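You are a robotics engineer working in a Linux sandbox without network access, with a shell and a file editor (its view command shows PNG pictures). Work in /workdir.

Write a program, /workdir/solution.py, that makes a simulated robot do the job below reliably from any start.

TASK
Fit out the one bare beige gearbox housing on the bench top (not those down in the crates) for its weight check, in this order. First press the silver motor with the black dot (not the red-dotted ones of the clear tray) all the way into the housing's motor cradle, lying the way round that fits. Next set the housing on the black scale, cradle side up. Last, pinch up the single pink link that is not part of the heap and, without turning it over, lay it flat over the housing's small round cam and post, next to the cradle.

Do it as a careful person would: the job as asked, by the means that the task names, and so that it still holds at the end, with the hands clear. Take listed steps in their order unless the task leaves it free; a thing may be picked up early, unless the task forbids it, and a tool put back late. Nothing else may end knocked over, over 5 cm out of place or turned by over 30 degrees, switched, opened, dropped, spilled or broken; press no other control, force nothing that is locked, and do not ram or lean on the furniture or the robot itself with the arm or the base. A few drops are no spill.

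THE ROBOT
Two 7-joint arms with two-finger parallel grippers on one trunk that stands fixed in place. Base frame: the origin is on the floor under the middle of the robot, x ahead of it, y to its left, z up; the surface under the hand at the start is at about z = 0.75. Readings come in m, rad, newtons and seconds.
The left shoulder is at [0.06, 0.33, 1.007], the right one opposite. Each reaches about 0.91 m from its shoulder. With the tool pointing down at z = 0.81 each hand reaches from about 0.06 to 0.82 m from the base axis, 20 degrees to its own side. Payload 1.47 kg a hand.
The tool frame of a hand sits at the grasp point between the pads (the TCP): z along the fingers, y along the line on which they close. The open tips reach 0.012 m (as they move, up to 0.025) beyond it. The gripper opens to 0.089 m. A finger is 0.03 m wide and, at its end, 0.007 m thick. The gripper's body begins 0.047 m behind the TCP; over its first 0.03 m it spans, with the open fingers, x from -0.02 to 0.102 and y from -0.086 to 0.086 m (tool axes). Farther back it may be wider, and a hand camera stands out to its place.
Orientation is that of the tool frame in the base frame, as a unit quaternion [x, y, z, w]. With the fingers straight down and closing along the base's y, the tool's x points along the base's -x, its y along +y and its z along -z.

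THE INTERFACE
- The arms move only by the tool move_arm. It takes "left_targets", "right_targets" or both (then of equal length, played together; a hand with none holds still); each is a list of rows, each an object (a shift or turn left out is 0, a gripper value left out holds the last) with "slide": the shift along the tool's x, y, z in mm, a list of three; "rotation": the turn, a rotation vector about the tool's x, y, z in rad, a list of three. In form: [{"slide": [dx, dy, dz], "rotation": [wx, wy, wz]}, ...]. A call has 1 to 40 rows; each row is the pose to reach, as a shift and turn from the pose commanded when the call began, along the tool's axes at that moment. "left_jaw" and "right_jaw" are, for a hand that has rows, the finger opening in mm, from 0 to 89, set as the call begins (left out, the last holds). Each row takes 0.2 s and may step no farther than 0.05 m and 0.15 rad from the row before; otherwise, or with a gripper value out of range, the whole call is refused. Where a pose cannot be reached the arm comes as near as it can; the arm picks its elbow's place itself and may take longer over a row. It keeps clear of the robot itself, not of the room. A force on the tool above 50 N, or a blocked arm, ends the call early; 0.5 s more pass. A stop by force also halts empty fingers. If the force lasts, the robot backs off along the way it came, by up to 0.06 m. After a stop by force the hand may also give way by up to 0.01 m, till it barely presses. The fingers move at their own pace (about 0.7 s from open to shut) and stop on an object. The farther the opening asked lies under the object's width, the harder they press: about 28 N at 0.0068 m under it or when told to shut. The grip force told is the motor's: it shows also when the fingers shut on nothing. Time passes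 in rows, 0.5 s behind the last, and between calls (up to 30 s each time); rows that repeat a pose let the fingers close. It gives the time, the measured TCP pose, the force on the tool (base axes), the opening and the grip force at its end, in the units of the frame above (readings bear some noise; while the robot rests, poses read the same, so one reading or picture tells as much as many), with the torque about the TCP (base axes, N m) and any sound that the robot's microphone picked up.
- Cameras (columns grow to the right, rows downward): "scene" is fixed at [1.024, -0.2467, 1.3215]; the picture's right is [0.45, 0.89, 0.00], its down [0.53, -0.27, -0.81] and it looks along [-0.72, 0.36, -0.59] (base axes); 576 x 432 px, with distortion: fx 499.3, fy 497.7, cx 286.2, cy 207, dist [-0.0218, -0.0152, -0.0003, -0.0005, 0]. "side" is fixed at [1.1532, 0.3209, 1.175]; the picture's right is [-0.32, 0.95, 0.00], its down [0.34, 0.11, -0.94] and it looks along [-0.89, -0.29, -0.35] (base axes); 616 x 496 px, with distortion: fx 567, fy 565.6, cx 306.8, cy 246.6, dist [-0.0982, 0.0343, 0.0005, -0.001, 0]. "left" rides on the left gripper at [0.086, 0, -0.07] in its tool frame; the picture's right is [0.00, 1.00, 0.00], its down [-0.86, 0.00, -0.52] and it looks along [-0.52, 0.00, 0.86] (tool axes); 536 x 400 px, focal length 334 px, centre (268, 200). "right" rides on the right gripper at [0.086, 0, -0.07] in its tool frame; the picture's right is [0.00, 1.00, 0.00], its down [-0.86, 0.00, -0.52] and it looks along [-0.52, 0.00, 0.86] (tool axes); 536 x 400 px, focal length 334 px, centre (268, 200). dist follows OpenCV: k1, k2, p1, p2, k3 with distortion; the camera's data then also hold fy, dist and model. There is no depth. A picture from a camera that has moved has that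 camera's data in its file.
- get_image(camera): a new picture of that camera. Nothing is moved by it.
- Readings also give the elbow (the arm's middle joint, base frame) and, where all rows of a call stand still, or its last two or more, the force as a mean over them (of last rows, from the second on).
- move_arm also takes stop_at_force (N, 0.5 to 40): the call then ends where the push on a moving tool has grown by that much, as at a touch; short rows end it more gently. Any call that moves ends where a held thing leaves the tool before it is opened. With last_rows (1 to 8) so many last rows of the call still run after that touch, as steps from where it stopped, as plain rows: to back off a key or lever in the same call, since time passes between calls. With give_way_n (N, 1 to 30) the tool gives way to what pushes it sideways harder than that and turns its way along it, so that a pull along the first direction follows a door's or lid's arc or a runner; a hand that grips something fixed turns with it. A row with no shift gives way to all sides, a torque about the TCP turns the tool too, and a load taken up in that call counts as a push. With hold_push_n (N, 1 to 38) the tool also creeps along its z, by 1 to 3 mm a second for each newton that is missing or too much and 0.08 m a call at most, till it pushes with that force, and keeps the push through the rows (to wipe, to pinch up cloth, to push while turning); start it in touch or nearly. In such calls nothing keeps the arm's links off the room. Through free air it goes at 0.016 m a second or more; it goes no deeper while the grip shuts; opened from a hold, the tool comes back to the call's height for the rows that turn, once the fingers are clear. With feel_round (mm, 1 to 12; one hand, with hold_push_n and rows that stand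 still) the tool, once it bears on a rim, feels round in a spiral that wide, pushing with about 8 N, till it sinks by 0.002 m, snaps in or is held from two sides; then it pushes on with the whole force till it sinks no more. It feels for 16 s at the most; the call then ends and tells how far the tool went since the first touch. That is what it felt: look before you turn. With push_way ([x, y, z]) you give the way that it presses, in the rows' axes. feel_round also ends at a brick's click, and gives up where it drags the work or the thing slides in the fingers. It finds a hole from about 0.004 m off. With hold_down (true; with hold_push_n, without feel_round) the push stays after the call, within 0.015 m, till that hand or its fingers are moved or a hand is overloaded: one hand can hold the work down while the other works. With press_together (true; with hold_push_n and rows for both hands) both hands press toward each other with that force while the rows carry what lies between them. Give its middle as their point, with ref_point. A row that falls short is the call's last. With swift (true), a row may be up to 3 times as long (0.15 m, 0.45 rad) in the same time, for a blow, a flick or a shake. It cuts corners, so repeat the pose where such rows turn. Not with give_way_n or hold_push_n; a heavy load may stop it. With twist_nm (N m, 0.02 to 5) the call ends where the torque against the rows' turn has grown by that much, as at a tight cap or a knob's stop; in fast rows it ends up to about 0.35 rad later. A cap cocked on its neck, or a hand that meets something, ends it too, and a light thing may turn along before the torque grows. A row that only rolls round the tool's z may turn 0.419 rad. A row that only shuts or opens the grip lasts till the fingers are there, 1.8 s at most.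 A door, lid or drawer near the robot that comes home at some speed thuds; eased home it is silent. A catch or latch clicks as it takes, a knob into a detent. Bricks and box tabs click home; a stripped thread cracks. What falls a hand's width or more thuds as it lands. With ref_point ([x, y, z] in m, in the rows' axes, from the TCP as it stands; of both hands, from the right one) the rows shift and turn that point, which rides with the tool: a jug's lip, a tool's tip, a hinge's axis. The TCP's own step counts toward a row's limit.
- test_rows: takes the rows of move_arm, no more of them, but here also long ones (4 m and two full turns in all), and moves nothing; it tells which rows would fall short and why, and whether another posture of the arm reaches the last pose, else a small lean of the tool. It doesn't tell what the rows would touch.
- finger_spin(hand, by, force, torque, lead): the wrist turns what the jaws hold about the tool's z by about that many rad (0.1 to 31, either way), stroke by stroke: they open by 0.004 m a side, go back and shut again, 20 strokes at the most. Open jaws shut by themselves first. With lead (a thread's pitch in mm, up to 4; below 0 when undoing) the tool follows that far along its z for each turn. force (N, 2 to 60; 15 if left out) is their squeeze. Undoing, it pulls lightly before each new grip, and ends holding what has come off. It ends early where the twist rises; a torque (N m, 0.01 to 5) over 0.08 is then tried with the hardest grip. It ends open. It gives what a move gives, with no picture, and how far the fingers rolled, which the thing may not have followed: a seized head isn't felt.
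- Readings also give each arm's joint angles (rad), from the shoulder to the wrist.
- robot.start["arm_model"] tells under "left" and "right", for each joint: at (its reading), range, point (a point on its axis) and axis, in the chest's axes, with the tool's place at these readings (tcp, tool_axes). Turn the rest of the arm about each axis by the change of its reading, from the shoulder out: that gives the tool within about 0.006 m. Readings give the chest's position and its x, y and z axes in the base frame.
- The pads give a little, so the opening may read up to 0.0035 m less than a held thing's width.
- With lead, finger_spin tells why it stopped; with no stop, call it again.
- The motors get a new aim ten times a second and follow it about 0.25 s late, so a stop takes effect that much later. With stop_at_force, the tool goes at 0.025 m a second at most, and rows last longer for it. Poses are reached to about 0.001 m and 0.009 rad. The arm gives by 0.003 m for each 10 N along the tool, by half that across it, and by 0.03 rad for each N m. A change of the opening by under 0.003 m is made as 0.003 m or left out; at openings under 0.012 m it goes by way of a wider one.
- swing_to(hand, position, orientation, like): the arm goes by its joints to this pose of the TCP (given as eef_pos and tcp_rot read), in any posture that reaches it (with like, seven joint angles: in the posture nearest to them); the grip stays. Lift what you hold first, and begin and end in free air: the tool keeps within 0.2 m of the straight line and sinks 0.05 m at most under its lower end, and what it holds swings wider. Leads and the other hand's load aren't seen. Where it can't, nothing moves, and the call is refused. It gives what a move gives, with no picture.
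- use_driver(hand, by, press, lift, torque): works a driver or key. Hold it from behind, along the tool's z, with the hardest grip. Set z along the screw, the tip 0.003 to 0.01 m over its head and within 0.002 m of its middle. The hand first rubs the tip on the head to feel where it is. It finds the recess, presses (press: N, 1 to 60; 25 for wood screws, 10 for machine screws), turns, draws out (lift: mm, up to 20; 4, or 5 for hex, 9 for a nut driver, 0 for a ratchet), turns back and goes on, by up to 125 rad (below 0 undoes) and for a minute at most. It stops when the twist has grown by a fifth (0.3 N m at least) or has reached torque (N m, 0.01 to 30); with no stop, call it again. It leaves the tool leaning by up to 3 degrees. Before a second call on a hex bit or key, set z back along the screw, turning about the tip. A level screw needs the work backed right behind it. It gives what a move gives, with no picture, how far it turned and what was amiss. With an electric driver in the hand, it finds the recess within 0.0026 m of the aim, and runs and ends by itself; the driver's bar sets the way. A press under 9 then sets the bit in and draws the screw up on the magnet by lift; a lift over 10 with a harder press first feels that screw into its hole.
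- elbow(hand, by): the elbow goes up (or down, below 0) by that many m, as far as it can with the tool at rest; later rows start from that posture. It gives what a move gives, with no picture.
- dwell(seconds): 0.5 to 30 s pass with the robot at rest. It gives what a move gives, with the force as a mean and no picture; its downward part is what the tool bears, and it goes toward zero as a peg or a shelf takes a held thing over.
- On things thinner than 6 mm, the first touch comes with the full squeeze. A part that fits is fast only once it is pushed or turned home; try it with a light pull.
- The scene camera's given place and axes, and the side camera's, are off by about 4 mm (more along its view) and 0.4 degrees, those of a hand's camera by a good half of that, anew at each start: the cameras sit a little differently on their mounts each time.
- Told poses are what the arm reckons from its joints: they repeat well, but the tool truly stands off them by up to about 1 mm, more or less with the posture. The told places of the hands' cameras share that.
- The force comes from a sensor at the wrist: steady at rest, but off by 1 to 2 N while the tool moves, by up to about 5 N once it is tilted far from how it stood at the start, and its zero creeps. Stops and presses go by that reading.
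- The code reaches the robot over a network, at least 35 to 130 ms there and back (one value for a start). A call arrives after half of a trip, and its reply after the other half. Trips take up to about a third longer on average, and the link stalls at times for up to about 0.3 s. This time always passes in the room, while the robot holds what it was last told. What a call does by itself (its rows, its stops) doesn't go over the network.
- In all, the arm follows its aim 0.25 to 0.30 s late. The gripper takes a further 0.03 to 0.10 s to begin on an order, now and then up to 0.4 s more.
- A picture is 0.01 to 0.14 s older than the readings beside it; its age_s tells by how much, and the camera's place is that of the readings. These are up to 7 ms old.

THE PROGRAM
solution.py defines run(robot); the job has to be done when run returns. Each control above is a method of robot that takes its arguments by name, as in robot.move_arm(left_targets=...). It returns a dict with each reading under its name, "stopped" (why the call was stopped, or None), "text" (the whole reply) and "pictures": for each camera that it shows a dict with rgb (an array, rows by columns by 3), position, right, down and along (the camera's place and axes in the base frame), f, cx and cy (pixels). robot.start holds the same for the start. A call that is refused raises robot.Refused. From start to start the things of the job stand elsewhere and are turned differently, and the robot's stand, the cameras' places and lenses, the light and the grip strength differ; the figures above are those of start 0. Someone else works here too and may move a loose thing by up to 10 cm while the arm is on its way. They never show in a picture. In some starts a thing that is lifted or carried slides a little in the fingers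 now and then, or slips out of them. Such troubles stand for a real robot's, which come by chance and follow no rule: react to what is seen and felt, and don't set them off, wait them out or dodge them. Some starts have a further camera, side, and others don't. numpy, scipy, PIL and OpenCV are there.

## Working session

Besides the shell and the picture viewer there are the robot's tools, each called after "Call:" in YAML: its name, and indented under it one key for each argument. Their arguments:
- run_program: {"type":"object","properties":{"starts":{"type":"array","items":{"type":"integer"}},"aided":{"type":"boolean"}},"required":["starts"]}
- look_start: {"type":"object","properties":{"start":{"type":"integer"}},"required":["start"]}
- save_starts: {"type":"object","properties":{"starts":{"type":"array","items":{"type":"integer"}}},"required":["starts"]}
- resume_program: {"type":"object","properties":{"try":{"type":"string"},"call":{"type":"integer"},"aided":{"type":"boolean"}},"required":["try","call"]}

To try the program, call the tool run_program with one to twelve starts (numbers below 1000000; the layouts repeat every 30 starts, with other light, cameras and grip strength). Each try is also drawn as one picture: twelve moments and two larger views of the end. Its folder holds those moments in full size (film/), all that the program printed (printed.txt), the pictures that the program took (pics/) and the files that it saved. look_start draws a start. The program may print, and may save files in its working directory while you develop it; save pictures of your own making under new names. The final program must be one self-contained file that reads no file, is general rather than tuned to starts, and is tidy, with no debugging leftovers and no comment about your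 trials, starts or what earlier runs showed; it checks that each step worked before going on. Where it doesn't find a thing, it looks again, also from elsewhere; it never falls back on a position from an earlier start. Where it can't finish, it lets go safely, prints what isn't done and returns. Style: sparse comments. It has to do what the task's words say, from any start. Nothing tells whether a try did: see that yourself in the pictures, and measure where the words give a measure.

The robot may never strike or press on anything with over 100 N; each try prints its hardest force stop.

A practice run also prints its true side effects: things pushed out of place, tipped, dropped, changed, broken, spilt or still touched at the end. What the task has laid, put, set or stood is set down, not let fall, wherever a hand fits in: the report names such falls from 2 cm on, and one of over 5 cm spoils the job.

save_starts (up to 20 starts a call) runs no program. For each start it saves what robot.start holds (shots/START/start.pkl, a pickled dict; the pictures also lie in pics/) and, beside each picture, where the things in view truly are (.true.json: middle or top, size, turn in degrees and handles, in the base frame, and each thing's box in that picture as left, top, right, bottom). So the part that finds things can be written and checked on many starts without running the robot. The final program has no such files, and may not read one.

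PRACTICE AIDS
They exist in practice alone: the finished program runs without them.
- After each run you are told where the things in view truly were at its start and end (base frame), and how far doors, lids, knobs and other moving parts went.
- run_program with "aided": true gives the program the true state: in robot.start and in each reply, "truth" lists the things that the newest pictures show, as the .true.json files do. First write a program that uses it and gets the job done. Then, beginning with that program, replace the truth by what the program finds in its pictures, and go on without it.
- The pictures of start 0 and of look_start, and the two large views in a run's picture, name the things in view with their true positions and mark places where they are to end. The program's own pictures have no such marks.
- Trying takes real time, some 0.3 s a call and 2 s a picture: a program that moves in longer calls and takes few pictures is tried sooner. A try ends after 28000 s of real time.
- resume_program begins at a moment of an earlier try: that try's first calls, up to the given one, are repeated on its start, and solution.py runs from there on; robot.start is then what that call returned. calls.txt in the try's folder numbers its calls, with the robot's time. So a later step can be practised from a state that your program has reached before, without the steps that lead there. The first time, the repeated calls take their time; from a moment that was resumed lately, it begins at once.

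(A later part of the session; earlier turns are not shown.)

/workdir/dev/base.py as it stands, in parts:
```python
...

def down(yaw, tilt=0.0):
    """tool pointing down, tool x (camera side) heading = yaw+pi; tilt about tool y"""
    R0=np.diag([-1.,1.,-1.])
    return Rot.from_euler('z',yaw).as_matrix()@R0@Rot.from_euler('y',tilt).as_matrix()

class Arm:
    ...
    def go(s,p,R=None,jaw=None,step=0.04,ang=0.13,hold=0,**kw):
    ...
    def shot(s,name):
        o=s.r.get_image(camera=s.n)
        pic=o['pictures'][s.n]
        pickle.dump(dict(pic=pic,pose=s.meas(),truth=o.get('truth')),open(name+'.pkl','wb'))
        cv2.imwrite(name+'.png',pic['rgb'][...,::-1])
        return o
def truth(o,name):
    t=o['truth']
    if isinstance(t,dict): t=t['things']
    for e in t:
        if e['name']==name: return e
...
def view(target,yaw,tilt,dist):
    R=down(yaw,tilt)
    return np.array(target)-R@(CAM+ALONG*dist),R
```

View /workdir/dev/a.png

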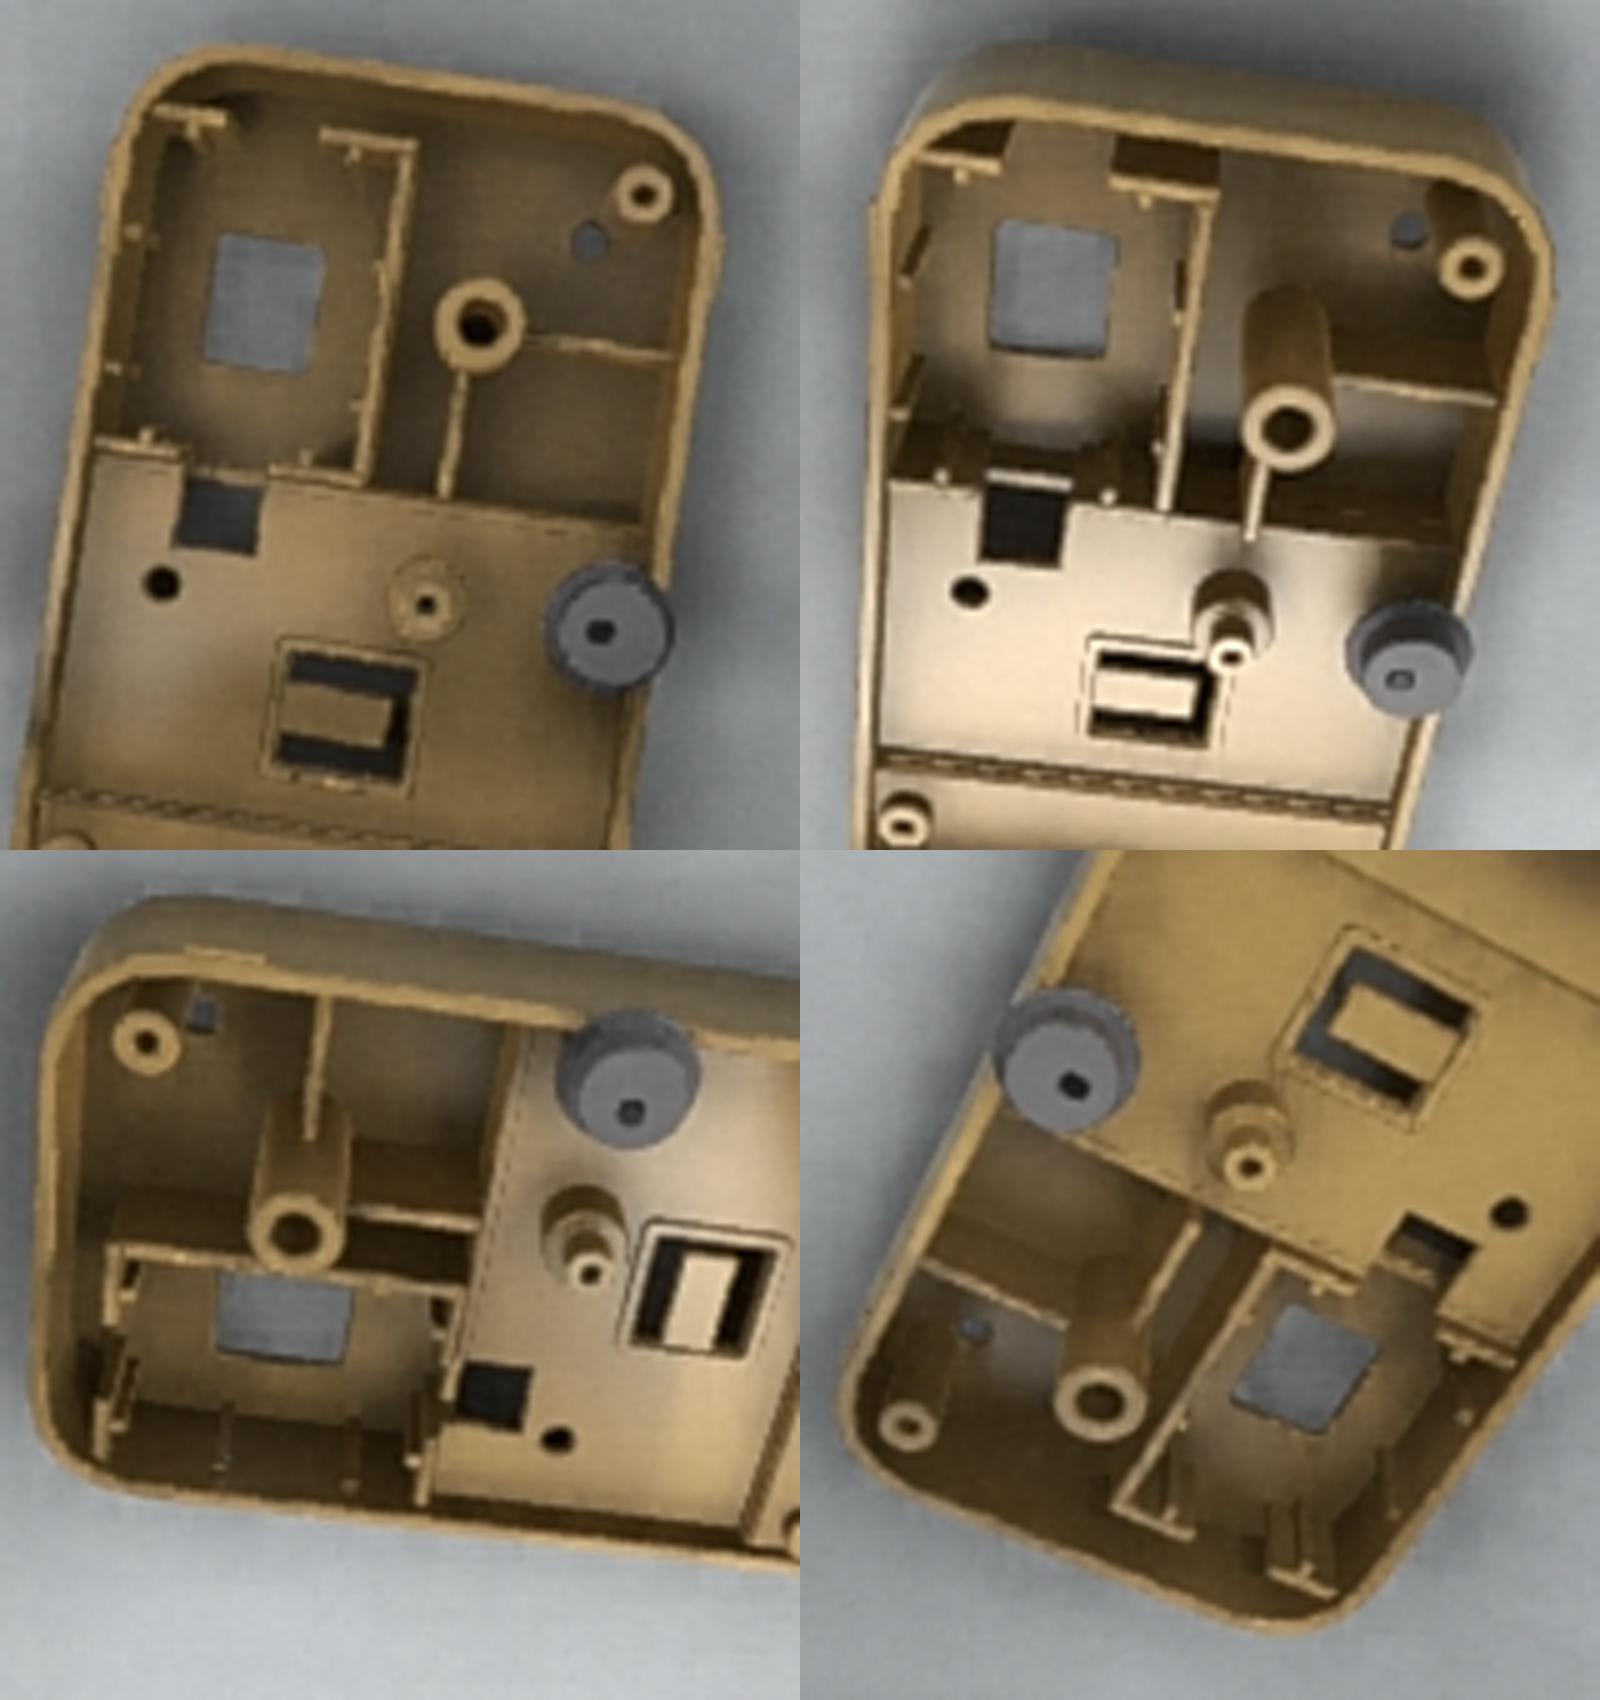

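View /workdir/dev/b.png

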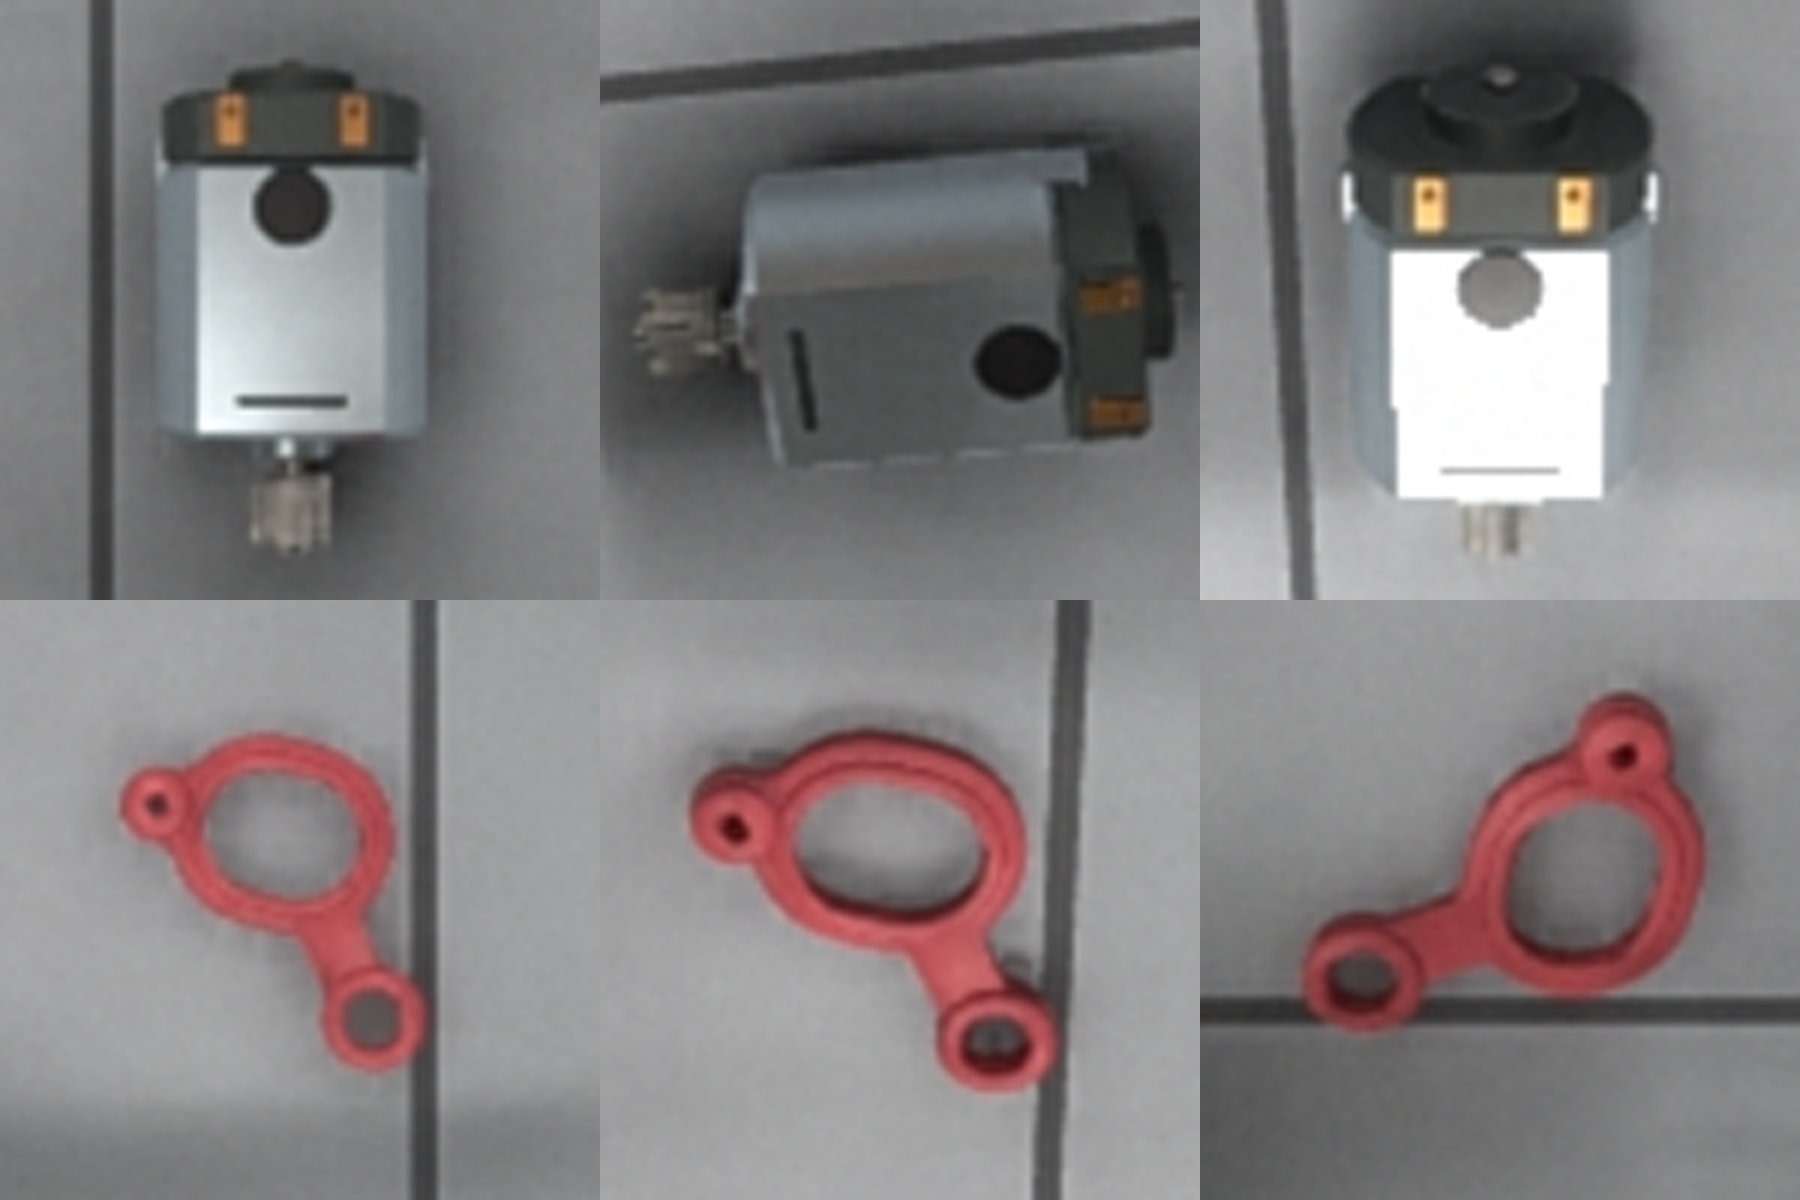

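```bash
cd /workdir; cat dev/base.py > solution.py; cat >> solution.py <<'E'

def yaw_of(R): return np.arctan2(-R[1,0],-R[0,0])
def run(robot):
    H=truth(robot.start,'bare housing'); M=truth(robot.start,'black-dotted motor'); K=truth(robot.start,'crank link')
    L=Arm(robot,'left'); Rr=Arm(robot,'right')
    h=np.array(H['centre']); hy=np.radians(H['yaw'])
    ay=np.array([-np.sin(hy),np.cos(hy),0])
    c=h+0.02*ay
    Rr.go([0.35,-0.3,1.0])
    print(robot.test_rows(left_targets=[dict(slide=[0,0,100],rotation=[0,0,-2]),dict(slide=[0,0,100],rotation=[0,0,2])]))
    print(robot.test_rows(left_targets=[dict(slide=[0,0,100],rotation=[0,0,-1])]))
    i=0
    sg=-np.sign(robot.start['left_joint angles'][6])
    for k in range(7):
        yaw=-sg*k*0.8*-1*-1
        yaw=sg*k*-0.8
        for tilt,d in [(0,0.15),(0.54,0.155)]:
            L.go(*view(c,yaw,tilt,d)); o=L.shot('h%d'%i); i+=1
            print(o['left_joint angles'])
    L.go(L.p+[0,0,0.15],down(yaw))
    L.go([0.35,0.35,1.0],down(yaw+sg*2.5))
    for a in (89,60,40,20,0):
        L.go(L.p,jaw=a,hold=5); L.shot('fl%d'%a)
    m=np.array(M['centre']);k=np.array(K['centre'])
    i=0
    for j in range(6):
        yaw=-j*0.9
        for tilt,d in [(0,0.135),(0.54,0.15)]:
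            Rr.go(*view(k,yaw,tilt,d)); o=Rr.shot('k%d'%i); i+=1
            print(o['right_joint angles'])
    i=0
    for j in range(5,-1,-1):
        yaw=-j*0.9
        for tilt,d in [(0,0.14),(0.54,0.155)]:
            Rr.go(*view(m,yaw,tilt,d)); o=Rr.shot('m%d'%i); i+=1
    Rr.go(Rr.p+[0,0,0.05],down(0))
    Rr.go([0.36,-0.22,0.82],down(-0.5))
    for a in (89,60,40,30,20,14,0):
        Rr.go([0.36,-0.22,0.785],jaw=a,hold=5); Rr.shot('fr%d'%a)
        o=Rr.go([0.36,-0.22,0.755],step=0.002,stop_at_force=2)
        print('TOUCH',a,o['right_eef_pos'],o['right_wrist_force'])
        o=robot.dwell(seconds=0.5); print('   ',o['right_eef_pos'],o['right_wrist_force'])
        Rr.go([0.36,-0.22,0.785])
E
```

```text
(no output)
```

Call:
run_program:
  starts: [0,2,7]
  aided: true

```text
start 0: the program crashed; ended at 4 s after 5 calls; force stops 0; side effects: none; picture: runs/004_start0/film.png
truly, at the start (base frame, m): bare housing middle [0.428, 0.337, 0.761], turned 81.0 degrees; parts scale pan top [0.577, -0.07, 0.768], turned 90.0 degrees; crank link middle [0.36, 0.056, 0.752], turned -154.0 degrees; cam and post top [0.415, 0.354, 0.765], turned 81.0 degrees; black-dotted motor middle [0.443, 0.08, 0.757], turned 90.0 degrees; parts scale middle [0.595, -0.07, 0.759], turned 90.0 degrees; reject dish middle [0.54, 0.135, 0.762], turned 90.0 degrees; parts scale tare button middle [0.681, -0.015, 0.769], slid to -0.0 (shut 0.0, open 0.002); marker pen middle [0.61, 0.13, 0.759], turned 102.0 degrees; rubber stamp middle [0.65, -0.22, 0.789], turned -180.0 degrees; toy motor middle [0.727, 0.106, 0.772], turned 91.0 degrees; piece counter middle [0.75, 0.015, 0.759], turned 90.0 degrees; toy motor middle [0.726, 0.131, 0.772], turned 92.0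 degrees; count key middle [0.768, 0.006, 0.768], slid to -0.0 (shut 0.0, open 0.002); zero key middle [0.768, 0.03, 0.768], slid to -0.0 (shut 0.0, open 0.002); toy motor middle [0.725, 0.156, 0.772], turned 91.0 degrees
truly, at the end (base frame, m): bare housing middle [0.365, 0.317, 0.761], turned 89.0 degrees; parts scale pan top [0.577, -0.07, 0.768], turned 90.0 degrees; crank link middle [0.36, 0.056, 0.752], turned -154.0 degrees; cam and post top [0.35, 0.332, 0.765], turned 89.0 degrees; reject dish middle [0.54, 0.135, 0.762], turned 90.0 degrees; black-dotted motor middle [0.443, 0.08, 0.757], turned 90.0 degrees; marker pen middle [0.61, 0.13, 0.759], turned 102.0 degrees; motor cover middle [0.682, 0.55, 0.756], turned 165.0 degrees; ink pad middle [0.575, -0.325, 0.758], turned 90.0 degrees; toy motor middle [0.725, 0.181, 0.772], turned 92.0 degrees; toy motor middle [0.725, 0.156, 0.772], turned 91.0 degrees; toy motor middle [0.726, 0.131, 0.772], turned 92.0 degrees; toy motor middle [0.767, 0.207, 0.772], turned 90.0 degrees; rubber stamp middle [0.65, -0.22, 0.789], turned -180.0 degrees; toy motor middle [0.768, 0.182, 0.772], turned 92.0 degrees; toy motor middle [0.727, 0.106, 0.772], turned 91.0 degrees
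truly, parts that move: parts scale tare button slides from 0 (shut) to 2 (open) mm: -0 at the start, -0 to -0 on the way, -0 at the end; count key slides from 0 (shut) to 2 (open) mm: -0 at the start, -0 to -0 on the way, -0 at the end; zero key slides from 0 (shut) to 2 (open) mm: -0 at the start, -0 to -0 on the way, -0 at the end
6], 'size': [0.056, 0.037, 0.012], 'yaw': 165.0, 'tilt': 0, 'foot_top_z': [0.75, 0.762]}, {'name': 'toy motor', 'centre': [0.725, 0.181, 0.772], 'size': [0.02, 0.037, 0.015], 'yaw': 92.0, 'tilt': 0, 'foot_top_z': [0.765, 0.78]}], 'pictures': {}}
{'stopped': None, 'text': 'every row is in reach', 'every row is in reach': '', 'truth': [{'name': 'bare housing', 'centre': [0.428, 0.337, 0.761], 'size': [0.057, 0.12, 0.022], 'yaw': 81.0, 'tilt': 0, 'foot_top_z': [0.75, 0.772]}, {'name': 'parts scale pan', 'top': [0.577, -0.07, 0.768], 'size': [0.146, 0.14], 'yaw': 90.0}, {'name': 'crank link', 'centre': [0.36, 0.056, 0.752], 'size': [0.028, 0.019, 0.003], 'yaw': -154.0, 'tilt': 0, 'foot_top_z': [0.75, 0.753]}, {'name': 'cam and post', 'top': [0.415, 0.354, 0.765], 'size': [0.032, 0.022], 'yaw': 81.0}, {'name': 'ink pad', 'centre': [0.575, -0.325, 0.758], 'size': [0.11, 0.144, 0.016], 'yaw': 90.0, 'tilt': 0, 'foot_top_z': [0.75, 0.766]}, {'name': 'reject dish', 'centre': [0.54, 0.135, 0.762], 'size': [0.1, 0.07, 0.025], 'yaw': 90.0, 'tilt': 0, 'foot_top_z': [0.75, 0.775]}, {'name': 'rubber stamp', 'centre': [0.65, -0.22, 0.789], 'size': [0.062, 0.032, 0.078], 'yaw': -180.0, 'tilt': 0, 'foot_top_z': [0.75, 0.828], 'handles': [[0.65, -0.22, 0.811]]}, {'name': 'black-dotted motor', 'centre': [0.443, 0.08, 0.757], 'size': [0.02, 0.037, 0.015], 'yaw': 90.0, 'tilt': 0, 'foot_top_z': [0.75, 0.765]}, {'name': 'marker pen', 'centre': [0.61, 0.13, 0.759], 'size':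 [0.135, 0.02, 0.018], 'yaw': 102.0, 'tilt': 0, 'foot_top_z': [0.75, 0.768]}, {'name': 'parts scale', 'centre': [0.595, -0.07, 0.759], 'size': [0.17, 0.22, 0.018], 'yaw': 90.0, 'tilt': 0, 'foot_top_z': [0.75, 0.768]}, {'name': 'motor cover', 'centre': [0.682, 0.55, 0.756], 'size': [0.056, 0.037, 0.012], 'yaw': 165.0, 'tilt': 0, 'foot_top_z': [0.75, 0.762]}, {'name': 'toy motor', 'centre': [0.725, 0.181, 0.772], 'size': [0.02, 0.037, 0.015], 'yaw': 92.0, 'tilt': 0, 'foot_top_z': [0.765, 0.78]}], 'pictures': {}}
left go [0.4166 0.3401 0.8194] meas [0.4166 0.3399 0.8188] err 0.0006 0.0057 stop None F [0.1, 0.0, -0.2] open 0.0888 pics []
Traceback (most recent call last):
  File "solution.py", line 68, in run
    print(o['left_joint angles'])
          ~^^^^^^^^^^^^^^^^^^^^^
KeyError: 'left_joint angles'

start 2: the program crashed; ended at 4 s after 5 calls; force stops 0; side effects: none; picture: runs/004_start2/film.png
truly, at the start (base frame, m): bare housing middle [0.33, 0.18, 0.761], turned 32.0 degrees; parts scale pan top [0.577, -0.12, 0.768], turned 90.0 degrees; crank link middle [0.397, -0.067, 0.752], turned -157.0 degrees; cam and post top [0.334, 0.201, 0.765], turned 32.0 degrees; reject dish middle [0.54, 0.085, 0.762], turned 90.0 degrees; marker pen middle [0.61, 0.08, 0.759], turned 102.0 degrees; black-dotted motor middle [0.443, 0.03, 0.757], turned 90.0 degrees; parts scale middle [0.595, -0.12, 0.759], turned 90.0 degrees; toy motor middle [0.725, 0.132, 0.772], turned 92.0 degrees; toy motor middle [0.725, 0.106, 0.772], turned 91.0 degrees; toy motor middle [0.726, 0.082, 0.772], turned 93.0 degrees; toy motor middle [0.767, 0.158, 0.772], turned 91.0 degrees; rubber stamp middle [0.65, -0.27, 0.789], turned -180.0 degrees; toy motor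 middle [0.727, 0.057, 0.772], turned 92.0 degrees; toy motor middle [0.768, 0.133, 0.772], turned 92.0 degrees; toy motor middle [0.768, 0.108, 0.772], turned 91.0 degrees
truly, at the end (base frame, m): bare housing middle [0.33, 0.18, 0.761], turned 32.0 degrees; parts scale pan top [0.577, -0.12, 0.768], turned 90.0 degrees; crank link middle [0.397, -0.067, 0.752], turned -157.0 degrees; cam and post top [0.334, 0.201, 0.765], turned 32.0 degrees; black-dotted motor middle [0.443, 0.03, 0.757], turned 90.0 degrees; reject dish middle [0.54, 0.085, 0.762], turned 90.0 degrees; marker pen middle [0.61, 0.08, 0.759], turned 102.0 degrees; ink pad middle [0.575, -0.375, 0.758], turned 90.0 degrees; rubber stamp middle [0.65, -0.27, 0.789], turned -180.0 degrees; parts scale middle [0.595, -0.12, 0.759], turned 90.0 degrees; toy motor middle [0.725, 0.132, 0.772], turned 92.0 degrees; toy motor middle [0.725, 0.106, 0.772], turned 91.0 degrees; toy motor middle [0.726, 0.082, 0.772], turned 93.0 degrees; toy motor middle [0.727, 0.057, 0.772], turned 92.0 degrees; toy motor middle [0.767, 0.158, 0.772], turned 91.0 degrees; parts scale tare button middle [0.681, -0.065, 0.769], slid to -0.0 (shut 0.0, open 0.002)
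truly, parts that move: parts scale tare button slides from 0 (shut) to 2 (open) mm: -0 at the start, -0 to -0 on the way, -0 at the end
14], 'yaw': 90.0}, {'name': 'crank link', 'centre': [0.397, -0.067, 0.752], 'size': [0.028, 0.019, 0.003], 'yaw': -157.0, 'tilt': 0, 'foot_top_z': [0.75, 0.753]}, {'name': 'cam and post', 'top': [0.334, 0.201, 0.765], 'size': [0.032, 0.022], 'yaw': 32.0}, {'name': 'reject dish', 'centre': [0.54, 0.085, 0.762], 'size': [0.1, 0.07, 0.025], 'yaw': 90.0, 'tilt': 0, 'foot_top_z': [0.75, 0.775]}, {'name': 'marker pen', 'centre': [0.61, 0.08, 0.759], 'size': [0.135, 0.02, 0.018], 'yaw': 102.0, 'tilt': 0, 'foot_top_z': [0.75, 0.768]}, {'name': 'black-dotted motor', 'centre': [0.443, 0.03, 0.757], 'size': [0.02, 0.037, 0.015], 'yaw': 90.0, 'tilt': 0, 'foot_top_z': [0.75, 0.765]}, {'name': 'toy motor', 'centre': [0.725, 0.132, 0.772], 'size': [0.02, 0.037, 0.015], 'yaw': 92.0, 'tilt': 0, 'foot_top_z': [0.765, 0.78]}, {'name': 'toy motor', 'centre': [0.725, 0.106, 0.772], 'size': [0.02, 0.037, 0.015], 'yaw': 91.0, 'tilt': 0, 'foot_top_z': [0.765, 0.78]}, {'name': 'toy motor', 'centre': [0.726, 0.082, 0.772], 'size': [0.02, 0.037, 0.015], 'yaw': 93.0, 'tilt': 0, 'foot_top_z': [0.765, 0.78]}, {'name': 'ink pad', 'centre': [0.575, -0.375, 0.758], 'size': [0.11, 0.144, 0.016], 'yaw': 90.0, 'tilt': 0, 'foot_top_z': [0.75, 0.766]}, {'name': 'toy motor', 'centre': [0.767, 0.158, 0.772], 'size': [0.02, 0.037, 0.015], 'yaw': 91.0, 'tilt': 0, 'foot_top_z': [0.765, 0.78]}, {'name': 'toy motor', 'centre': [0.727, 0.057, 0.772], 'size': [0.02, 0.037, 0.015], 'yaw': 92.0, 'tilt': 0, 'foot_top_z': [0.765, 0.78]}, {'name': 'toy motor', 'centre': [0.768, 0.133, 0.772], 'size': [0.02, 0.037, 0.015], 'yaw': 92.0, 'tilt': 0, 'foot_top_z': [0.765, 0.78]}, {'name': 'toy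 motor', 'centre': [0.768, 0.108, 0.772], 'size': [0.02, 0.037, 0.015], 'yaw': 91.0, 'tilt': 0, 'foot_top_z': [0.765, 0.78]}, {'name': 'rubber stamp', 'centre': [0.65, -0.27, 0.789], 'size': [0.062, 0.032, 0.078], 'yaw': -180.0, 'tilt': 0, 'foot_top_z': [0.75, 0.828], 'handles': [[0.65, -0.27, 0.811]]}], 'pictures': {}}
left go [0.3278 0.197  0.8194] meas [0.3278 0.1971 0.8191] err 0.0003 0.0049 stop None F [0.7, 0.1, -0.2] open 0.0888 pics []
Traceback (most recent call last):
  File "solution.py", line 68, in run
    print(o['left_joint angles'])
          ~^^^^^^^^^^^^^^^^^^^^^
KeyError: 'left_joint angles'

start 7: the program crashed; ended at 4 s after 5 calls; force stops 0; side effects: none; picture: runs/004_start7/film.png
truly, at the start (base frame, m): bare housing middle [0.438, 0.165, 0.761], turned -33.0 degrees; parts scale pan top [0.577, -0.17, 0.768], turned 90.0 degrees; crank link middle [0.404, -0.102, 0.752], turned 112.0 degrees; cam and post top [0.458, 0.17, 0.765], turned -33.0 degrees; parts scale middle [0.595, -0.17, 0.759], turned 90.0 degrees; parts scale tare button middle [0.681, -0.115, 0.769], slid to -0.0 (shut 0.0, open 0.002); rubber stamp middle [0.65, -0.32, 0.789], turned -180.0 degrees; contact arm middle [0.806, -0.2, 0.826], turned to 100.0 degrees (shut -4.0, open 100.0); piece counter middle [0.75, -0.085, 0.759], turned 90.0 degrees; count key middle [0.768, -0.094, 0.768], slid to -0.0 (shut 0.0, open 0.002); zero key middle [0.768, -0.07, 0.768], slid to -0.0 (shut 0.0, open 0.002); reject dish middle [0.54, 0.035, 0.762], turned 90.0 degrees; marker pen middle [0.61, 0.03, 0.759], turned 102.0 degrees; toy motor middle [0.727, 0.007, 0.772], turned 92.0 degrees; black-dotted motor middle [0.443, -0.02, 0.757], turned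 90.0 degrees; ink pad middle [0.575, -0.425, 0.758], turned 90.0 degrees
truly, at the end (base frame, m): bare housing middle [0.491, 0.148, 0.761], turned -31.0 degrees; parts scale pan top [0.577, -0.17, 0.768], turned 90.0 degrees; crank link middle [0.404, -0.102, 0.752], turned 112.0 degrees; cam and post top [0.511, 0.154, 0.765], turned -31.0 degrees; reject dish middle [0.54, 0.035, 0.762], turned 90.0 degrees; black-dotted motor middle [0.443, -0.02, 0.757], turned 90.0 degrees; marker pen middle [0.61, 0.03, 0.759], turned 102.0 degrees; toy motor middle [0.725, 0.082, 0.772], turned 92.0 degrees; toy motor middle [0.725, 0.056, 0.772], turned 91.0 degrees; toy motor middle [0.726, 0.032, 0.772], turned 93.0 degrees; toy motor middle [0.767, 0.108, 0.772], turned 91.0 degrees; toy motor middle [0.727, 0.007, 0.772], turned 92.0 degrees; toy motor middle [0.768, 0.083, 0.772], turned 92.0 degrees; toy motor middle [0.768, 0.058, 0.772], turned 91.0 degrees; toy motor middle [0.769, 0.033, 0.772], turned 93.0 degrees; blister tray middle [0.789, 0.071, 0.771], turned 92.0 degrees
truly, parts that move: parts scale tare button slides from 0 (shut) to 2 (open) mm: -0 at the start, -0 to -0 on the way, -0 at the end; contact arm turns from -4 (shut) to 100 (open) degrees: 100 at the start, 100 to 100 on the way, 100 at the end; count key slides from 0 (shut) to 2 (open) mm: -0 at the start, -0 to -0 on the way, -0 at the end; zero key slides from 0 (shut) to 2 (open) mm: -0 at the start, -0 to -0 on the way, -0 at the end
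rank link', 'centre': [0.404, -0.102, 0.752], 'size': [0.028, 0.019, 0.003], 'yaw': 112.0, 'tilt': 0, 'foot_top_z': [0.75, 0.753]}, {'name': 'cam and post', 'top': [0.458, 0.17, 0.765], 'size': [0.032, 0.022], 'yaw': -33.0}, {'name': 'reject dish', 'centre': [0.54, 0.035, 0.762], 'size': [0.1, 0.07, 0.025], 'yaw': 90.0, 'tilt': 0, 'foot_top_z': [0.75, 0.775]}, {'name': 'marker pen', 'centre': [0.61, 0.03, 0.759], 'size': [0.135, 0.02, 0.018], 'yaw': 102.0, 'tilt': 0, 'foot_top_z': [0.75, 0.768]}, {'name': 'black-dotted motor', 'centre': [0.443, -0.02, 0.757], 'size': [0.02, 0.037, 0.015], 'yaw': 90.0, 'tilt': 0, 'foot_top_z': [0.75, 0.765]}, {'name': 'motor cover', 'centre': [0.682, 0.451, 0.756], 'size': [0.056, 0.037, 0.012], 'yaw': 165.0, 'tilt': 0, 'foot_top_z': [0.75, 0.762]}, {'name': 'toy motor', 'centre': [0.725, 0.082, 0.772], 'size': [0.02, 0.037, 0.015], 'yaw': 92.0, 'tilt': 0, 'foot_top_z': [0.765, 0.78]}, {'name': 'parts scale', 'centre': [0.595, -0.17, 0.759], 'size': [0.17, 0.22, 0.018], 'yaw': 90.0, 'tilt': 0, 'foot_top_z': [0.75, 0.768]}, {'name': 'ink pad', 'centre': [0.575, -0.425, 0.758], 'size': [0.11, 0.144, 0.016], 'yaw': 90.0, 'tilt': 0, 'foot_top_z': [0.75, 0.766]}, {'name': 'washer-head screw', 'centre': [0.612, 0.523, 0.756], 'size': [0.006, 0.006, 0.009], 'yaw': -152.0, 'tilt': 71, 'foot_top_z': [0.751, 0.761]}, {'name': 'toy motor', 'centre': [0.725, 0.056, 0.772], 'size': [0.02, 0.037, 0.015], 'yaw': 91.0, 'tilt': 0, 'foot_top_z': [0.765, 0.78]}, {'name': 'washer-head screw', 'centre': [0.585, 0.542, 0.756], 'size': [0.006, 0.006, 0.009], 'yaw': -58.0, 'tilt': 71, 'foot_top_z': [0.751, 0.761]}, {'name': 'rubber stamp', 'centre': [0.65, -0.32, 0.789], 'size': [0.062, 0.032, 0.078], 'yaw': -180.0, 'tilt': 0, 'foot_top_z': [0.75, 0.828], 'handles':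 [[0.65, -0.32, 0.811]]}, {'name': 'toy motor', 'centre': [0.767, 0.108, 0.772], 'size': [0.02, 0.037, 0.015], 'yaw': 91.0, 'tilt': 0, 'foot_top_z': [0.765, 0.78]}], 'pictures': {}}
left go [0.4573 0.1818 0.8194] meas [0.4566 0.1819 0.8189] err 0.0008 0.0028 stop None F [0.3, -0.3, 0.0] open 0.0888 pics []
Traceback (most recent call last):
  File "solution.py", line 68, in run
    print(o['left_joint angles'])
          ~^^^^^^^^^^^^^^^^^^^^^
KeyError: 'left_joint angles'
```

```bash
cd /workdir; head -c 900 runs/004_start0/printed.txt; echo; sed -i 's/^def down/LOG=open("log.txt","w")\ndef print(*a):\n    LOG.write(" ".join(str(x) for x in a)+"\\n"); LOG.flush()\n\ndef down/' dev/base.py
cat dev/base.py > solution.py; cat >> solution.py <<'E'

def yaw_of(R): return np.arctan2(-R[1,0],-R[0,0])
def run(robot):
    H=truth(robot.start,'bare housing'); M=truth(robot.start,'black-dotted motor'); K=truth(robot.start,'crank link')
    L=Arm(robot,'left'); Rr=Arm(robot,'right')
    h=np.array(H['centre']); hy=np.radians(H['yaw'])
    Rr.go([0.35,-0.3,1.0])
    L.go(*view(h,0,0,0.16)); o=L.shot('pre'); H=truth(o,'bare housing')
    h=np.array(H['centre']); hy=np.radians(H['yaw'])
    ay=np.array([-np.sin(hy),np.cos(hy),0])
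    c=h+0.015*ay
    i=0
    sg=-np.sign(robot.start['left_joint angles'][6])
    for k in range(7):
        yaw=sg*k*-0.8
        for tilt,d in [(0,0.15),(0.54,0.155)]:
            o=L.go(*view(c,yaw,tilt,d)); L.shot('h%d'%i); i+=1
            print(o['left_joint angles'],o['left_elbow'])
    L.go(L.p+[0,0,0.15],down(yaw))
    L.go([0.35,0.35,1.0],down(yaw+sg*2.5))
    for a in (89,60,40,20,0):
        L.go(L.p,jaw=a,hold=5); L.shot('fl%d'%a)
    k=np.array(K['centre'])
    Rr.go(*view(k,0,0,0.16)); o=Rr.shot('pre');  M=truth(o,'black-dotted motor'); K=truth(o,'crank link')
    m=np.array(M['centre']);k=np.array(K['centre'])
    i=0
    for j in range(6):
        yaw=-j*0.9
        for tilt,d in [(0,0.135),(0.54,0.15)]:
            o=Rr.go(*view(k,yaw,tilt,d)); Rr.shot('k%d'%i); i+=1
            print(o['right_joint angles'],o['right_elbow'])
    i=0
    for j in range(5,-1,-1):
        yaw=-j*0.9
        for tilt,d in [(0,0.14),(0.54,0.155)]:
            Rr.go(*view(m,yaw,tilt,d)); o=Rr.shot('m%d'%i); i+=1
    Rr.go(Rr.p+[0,0,0.05],down(0))
    Rr.go([0.36,-0.22,0.82],down(-0.5))
    for a in (89,60,40,30,20,14,0):
        Rr.go([0.36,-0.22,0.785],jaw=a,hold=5); Rr.shot('fr%d'%a)
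        o=Rr.go([0.36,-0.22,0.755],step=0.002,stop_at_force=2)
        print('TOUCH',a,o['right_eef_pos'],o['right_wrist_force'])
        o=robot.dwell(seconds=0.5); print('TOUCH   ',o['right_eef_pos'],o['right_wrist_force'])
        Rr.go([0.36,-0.22,0.785])
E
```

```text
right go [ 0.35 -0.3   1.  ] meas [ 0.3497 -0.3     1.0001] err 0.0003 0.0028 stop None F [-0.1, 0.2, 0.0] open 0.0888 pics []
{'stopped': None, 'text': 'left hand would fall short: row 1, 2 (row 1: joint 2, 7 at its end (1 is at the shoulder); short by 0.039 m and 0.768 rad; another posture of the arm reaches the last pose)', 'left hand would fall short': 'row 1, 2 (row 1: joint 2, 7 at its end (1 is at the shoulder); short by 0.039 m and 0.768 rad; another posture of the arm reaches the last pose)', 'truth': [{'name': 'bare housing', 'centre': [0.428, 0.337, 0.761], 'size': [0.057, 0.12, 0.022], 'yaw': 81.0, 'tilt': 0, 'foot_top_z': [0.75, 0.772]}, {'name': 'parts scale pan', 'top': [0.577, -0.07, 0.768], 'size': [0.146, 0.14], 'yaw': 90.0}, {'name': 'crank link', 'centre': [0.36, 0.056, 0.752], 'size': [0.028, 0.019, 0.003], 'yaw': -154.0, 'tilt': 0, 'foot_top_z': [0.75, 0.753]}, {'na
```

Call:
run_program:
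  starts: [0,2]
  aided: true

```text
start 0: the program ran to its end; ended at 142 s after 130 calls; force stops 0; side effects: none; picture: runs/005_start0/film.png
truly, at the start (base frame, m): bare housing middle [0.428, 0.337, 0.761], turned 81.0 degrees; parts scale pan top [0.577, -0.07, 0.768], turned 90.0 degrees; crank link middle [0.36, 0.056, 0.752], turned -154.0 degrees; cam and post top [0.415, 0.354, 0.765], turned 81.0 degrees; black-dotted motor middle [0.443, 0.08, 0.757], turned 90.0 degrees; parts scale middle [0.595, -0.07, 0.759], turned 90.0 degrees; reject dish middle [0.54, 0.135, 0.762], turned 90.0 degrees; parts scale tare button middle [0.681, -0.015, 0.769], slid to -0.0 (shut 0.0, open 0.002); marker pen middle [0.61, 0.13, 0.759], turned 102.0 degrees; rubber stamp middle [0.65, -0.22, 0.789], turned -180.0 degrees; toy motor middle [0.727, 0.106, 0.772], turned 91.0 degrees; piece counter middle [0.75, 0.015, 0.759], turned 90.0 degrees; toy motor middle [0.726, 0.131, 0.772], turned 92.0 degrees; count key middle [0.768, 0.006, 0.768], slid to -0.0 (shut 0.0, open 0.002); zero key middle [0.768, 0.03, 0.768], slid to -0.0 (shut 0.0, open 0.002); toy motor middle [0.725, 0.156, 0.772], turned 91.0 degrees
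truly, at the end (base frame, m): bare housing middle [0.428, 0.337, 0.761], turned 81.0 degrees; parts scale pan top [0.577, -0.07, 0.768], turned 90.0 degrees; crank link middle [0.36, 0.056, 0.752], turned -154.0 degrees; cam and post top [0.415, 0.354, 0.765], turned 81.0 degrees; ink pad middle [0.575, -0.325, 0.758], turned 90.0 degrees; parts scale middle [0.595, -0.07, 0.759], turned 90.0 degrees; rubber stamp middle [0.65, -0.22, 0.789], turned -180.0 degrees; black-dotted motor middle [0.443, 0.08, 0.757], turned 90.0 degrees; reject dish middle [0.54, 0.135, 0.762], turned 90.0 degrees; parts scale tare button middle [0.681, -0.015, 0.769], slid to -0.0 (shut 0.0, open 0.002); marker pen middle [0.61, 0.13, 0.759], turned 102.0 degrees
truly, parts that move: parts scale tare button slides from 0 (shut) to 2 (open) mm: -0 at the start, -0 to -0 on the way, -0 at the end; count key slides from 0 (shut) to 2 (open) mm: -0 at the start, -0 to -0 on the way, -0 at the end; zero key slides from 0 (shut) to 2 (open) mm: -0 at the start, -0 to -0 on the way, -0 at the end

start 2: the program ran to its end; ended at 128 s after 130 calls; force stops 0; side effects: none; picture: runs/005_start2/film.png
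truly, at the start (base frame, m): bare housing middle [0.33, 0.18, 0.761], turned 32.0 degrees; parts scale pan top [0.577, -0.12, 0.768], turned 90.0 degrees; crank link middle [0.397, -0.067, 0.752], turned -157.0 degrees; cam and post top [0.334, 0.201, 0.765], turned 32.0 degrees; reject dish middle [0.54, 0.085, 0.762], turned 90.0 degrees; marker pen middle [0.61, 0.08, 0.759], turned 102.0 degrees; black-dotted motor middle [0.443, 0.03, 0.757], turned 90.0 degrees; parts scale middle [0.595, -0.12, 0.759], turned 90.0 degrees; toy motor middle [0.725, 0.132, 0.772], turned 92.0 degrees; toy motor middle [0.725, 0.106, 0.772], turned 91.0 degrees; toy motor middle [0.726, 0.082, 0.772], turned 93.0 degrees; toy motor middle [0.767, 0.158, 0.772], turned 91.0 degrees; rubber stamp middle [0.65, -0.27, 0.789], turned -180.0 degrees; toy motor middle [0.727, 0.057, 0.772], turned 92.0 degrees; toy motor middle [0.768, 0.133, 0.772], turned 92.0 degrees; toy motor middle [0.768, 0.108, 0.772], turned 91.0 degrees
truly, at the end (base frame, m): bare housing middle [0.33, 0.18, 0.761], turned 32.0 degrees; parts scale pan top [0.577, -0.12, 0.768], turned 90.0 degrees; crank link middle [0.419, -0.118, 0.752], turned -121.0 degrees; cam and post top [0.334, 0.201, 0.765], turned 32.0 degrees; black-dotted motor middle [0.443, 0.03, 0.757], turned 90.0 degrees; reject dish middle [0.54, 0.085, 0.762], turned 90.0 degrees; parts scale middle [0.595, -0.12, 0.759], turned 90.0 degrees; ink pad middle [0.575, -0.375, 0.758], turned 90.0 degrees; rubber stamp middle [0.65, -0.27, 0.789], turned -180.0 degrees; marker pen middle [0.61, 0.08, 0.759], turned 102.0 degrees; parts scale tare button middle [0.681, -0.065, 0.769], slid to -0.0 (shut 0.0, open 0.002); toy motor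 middle [0.725, 0.132, 0.772], turned 92.0 degrees; toy motor middle [0.725, 0.106, 0.772], turned 91.0 degrees; toy motor middle [0.726, 0.082, 0.772], turned 93.0 degrees; toy motor middle [0.727, 0.057, 0.772], turned 92.0 degrees; piece counter middle [0.75, -0.035, 0.759], turned 90.0 degrees
truly, parts that move: parts scale tare button slides from 0 (shut) to 2 (open) mm: -0 at the start, -0 to -0 on the way, -0 at the end; count key slides from 0 (shut) to 2 (open) mm: -0 at the start, -0 to -0 on the way, -0 at the end; zero key slides from 0 (shut) to 2 (open) mm: -0 at the start, -0 to -0 on the way, -0 at the end
```

```bash
cd /workdir; grep -E "TOUCH|^\[" runs/005_start0/log.txt; grep TOUCH runs/005_start2/log.txt; grep -E "^(left|right) go" runs/005_start0/log.txt | awk '{for(i=1;i<=NF;i++) if($i=="err") printf "%s/%s ",$(i+1),$(i+2)}'; cd runs/005_start2; python3 -c "
import cv2,numpy as np
ims=[cv2.resize(cv2.imread(n+'.png'),(402,300)) for n in ['h%d'%i for i in range(14)]+['k0','k5','m0','m5','fl20','fr0']]
cv2.imwrite('/workdir/dev/a.png',np.vstack([np.hstack(ims[i*5:i*5+5]) for i in range(4)]))"
```

```text
[-1.347, -0.354, 1.365, 2.597, 0.56, 0.7, 2.698] [0.0901, 0.229, 1.2849]
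[-2.234, -0.695, 2.087, 1.969, 0.492, 1.417, 2.709] [0.2241, 0.195, 1.216]
[-1.538, -1.058, 1.457, 2.527, 1.176, 1.216, 3.06] [0.1041, 0.076, 1.156]
[-2.244, -0.897, 1.798, 2.063, 0.944, 1.637, 3.004] [0.2481, 0.177, 1.1799]
[-2.155, -2.011, 1.182, 2.236, 1.627, 2.466, 3.061] [0.251, 0.1291, 0.9001]
[-2.105, -1.869, 1.265, 2.236, 1.546, 2.339, 3.061] [0.2477, 0.1111, 0.9362]
[-2.105, -1.869, 1.264, 2.238, 1.546, 2.337, 3.061] [0.2477, 0.1111, 0.9362]
[-2.105, -1.869, 1.264, 2.238, 1.546, 2.337, 3.061] [0.2477, 0.1111, 0.9362]
[-2.105, -1.869, 1.264, 2.238, 1.546, 2.337, 3.061] [0.2477, 0.1111, 0.9362]
[-2.105, -1.869, 1.264, 2.238, 1.546, 2.337, 3.061] [0.2477, 0.1111, 0.9362]
[-2.105, -1.869, 1.264, 2.238, 1.546, 2.337, 3.061] [0.2477, 0.1111, 0.9362]
[-2.105, -1.869, 1.264, 2.238, 1.546, 2.337, 3.061] [0.2477, 0.1111, 0.9362]
[-1.587, -1.653, 1.367, 2.517, 1.452, 1.758, 0.695] [0.1161, 0.038, 0.994]
[-1.283, -1.677, 1.545, 2.395, 1.134, 1.431, 1.141] [0.0271, 0.036, 0.977]
[0.56, 0.37, 0.332, 2.119, -0.188, 0.681, -2.124] [0.1799, -0.2351, 1.262]
[0.37, 0.714, 0.422, 1.609, 0.091, 1.269, -2.435] [0.265, -0.2282, 1.1971]
[0.677, 0.319, 0.201, 2.175, -0.099, 0.656, -1.293] [0.1631, -0.234, 1.269]
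[0.26, 0.375, 0.405, 2.183, 0.618, 0.726, -2.093] [0.2021, -0.2709, 1.262]
[0.826, 0.283, 0.07, 2.225, -0.035, 0.63, -0.419] [0.147, -0.2301, 1.2739]
[0.155, 0.23, 0.792, 2.48, 1.503, 0.063, -1.937] [0.156, -0.2771, 1.284]
[1.059, 0.284, -0.134, 2.224, 0.066, 0.634, 0.442] [0.131, -0.218, 1.274]
[1.857, 0.278, -0.974, 2.496, -1.365, 0.026, 1.874] [0.071, -0.2131, 1.281]
[1.248, 0.332, -0.311, 2.168, 0.169, 0.667, 1.281] [0.1199, -0.2, 1.2679]
[1.74, 0.426, -0.593, 2.168, -0.471, 0.712, 2.021] [0.0621, -0.167, 1.2558]
[1.377, 0.389, -0.454, 2.112, 0.265, 0.695, 2.105] [0.1122, -0.182, 1.26]
[1.51, 0.754, -0.518, 1.583, -0.01, 1.29, 2.407] [0.1, -0.0981, 1.189]
TOUCH 89 [0.3605, -0.2195, 0.7624] [-0.7, -0.2, 0.3]
TOUCH    [0.3605, -0.2195, 0.7624] [-0.6, 0.0, 0.1]
TOUCH 60 [0.3602, -0.2197, 0.7712] [-0.6, 0.3, 0.8]
TOUCH    [0.3598, -0.2207, 0.771] [-0.4, 0.1, 0.0]
TOUCH 40 [0.3598, -0.2203, 0.7743] [-0.5, 0.1, 0.2]
TOUCH    [0.3599, -0.2203, 0.7744] [-0.1, -0.1, -0.1]
TOUCH 30 [0.36, -0.2204, 0.775] [-0.6, -0.2, 0.7]
TOUCH    [0.3601, -0.2204, 0.7751] [-0.5, 0.0, 0.0]
TOUCH 20 [0.3602, -0.2203, 0.7753] [-0.5, 0.0, 0.6]
TOUCH    [0.3602, -0.2203, 0.7753] [-0.6, -0.2, 0.3]
TOUCH 14 [0.3595, -0.2197, 0.7752] [-0.5, 0.0, 0.8]
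TOUCH    [0.3595, -0.2197, 0.7753] [-0.5, 0.0, 0.3]
TOUCH 0 [0.3608, -0.22, 0.7743] [-0.2, 0.2, -0.2]
TOUCH    [0.3609, -0.22, 0.7743] [-0.1, -0.2, -0.2]
TOUCH 89 [0.3605, -0.2202, 0.7625] [0.0, 0.3, -0.1]
TOUCH    [0.3605, -0.2202, 0.7624] [0.1, 0.2, 0.3]
TOUCH 60 [0.3606, -0.2199, 0.7712] [0.0, 0.3, 0.3]
TOUCH    [0.3605, -0.22, 0.7712] [0.2, 0.3, 0.7]
TOUCH 40 [0.3598, -0.22, 0.7741] [0.1, 0.3, 0.3]
TOUCH    [0.3597, -0.22, 0.7741] [0.2, 0.4, 0.9]
TOUCH 30 [0.3596, -0.2199, 0.7748] [0.0, 0.2, 0.3]
TOUCH    [0.3596, -0.2199, 0.7747] [0.2, 0.0, 0.7]
TOUCH 20 [0.3604, -0.2204, 0.7751] [-0.1, 0.0, 0.9]
TOUCH    [0.3604, -0.2204, 0.7752] [-0.2, 0.3, 0.5]
TOUCH 14 [0.3599, -0.2192, 0.7751] [-0.4, 0.2, 1.2]
TOUCH    [0.3599, -0.2192, 0.7751] [-0.3, 0.2, 0.6]
TOUCH 0 [0.3596, -0.2206, 0.7743] [0.0, -0.1, 1.2]
TOUCH    [0.3596, -0.2206, 0.7743] [-0.1, 0.2, 0.6]
0.0003/0.0028 0.0005/0.0060 0.0005/0.0028 0.0004/0.0040 0.0007/0.0042 0.0004/0.0034 0.0203/0.6029 0.0217/0.5402 0.0257/1.3323 0.0411/1.3177 0.0314/2.1096 0.0559/2.1106 0.0340/2.8955 0.0625/2.9063 0.0009/0.0031 0.0008/0.0043 0.0004/0.0041 0.0004/0.0039 0.0006/0.0023 0.0006/0.0023 0.0006/0.0023 0.0006/0.0023 0.0006/0.0023 0.0006/0.0000 0.0005/0.0000 0.0011/0.0045 0.0010/0.0021 0.0005/0.0006 0.0003/0.0052 0.0006/0.0041 0.0006/0.0049 0.0012/0.0038 0.0007/0.0065 0.0009/0.0043 0.0004/0.0024 0.0009/0.0037 0.0004/0.0041 0.0009/0.0035 0.0005/0.0031 0.0007/0.0038 0.0002/0.0027 0.0007/0.0027 0.0011/0.0039 0.0008/0.0032 0.0011/0.0045 0.0009/0.0031 0.0005/0.0035 0.0007/0.0035 0.0010/0.0045 0.0009/0.0040 0.0010/0.0034 0.0074/0.0034 0.0003/0.0020 0.0003/0.0020 0.0162/0.0000 0.0005/0.0020 0.0005/0.0020 0.0193/0.0020 0.0005/0.0000 0.0005/0.0000 0.0200/0.0000 0.0008/0.0019 0.0004/0.0019 0.0203/0.0000 0.0009/0.0028 0.0002/0.0066 0.0202/0.0063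 0.0004/0.0020 0.0005/0.0020 0.0193/0.0020 0.0008/0.0020 
```

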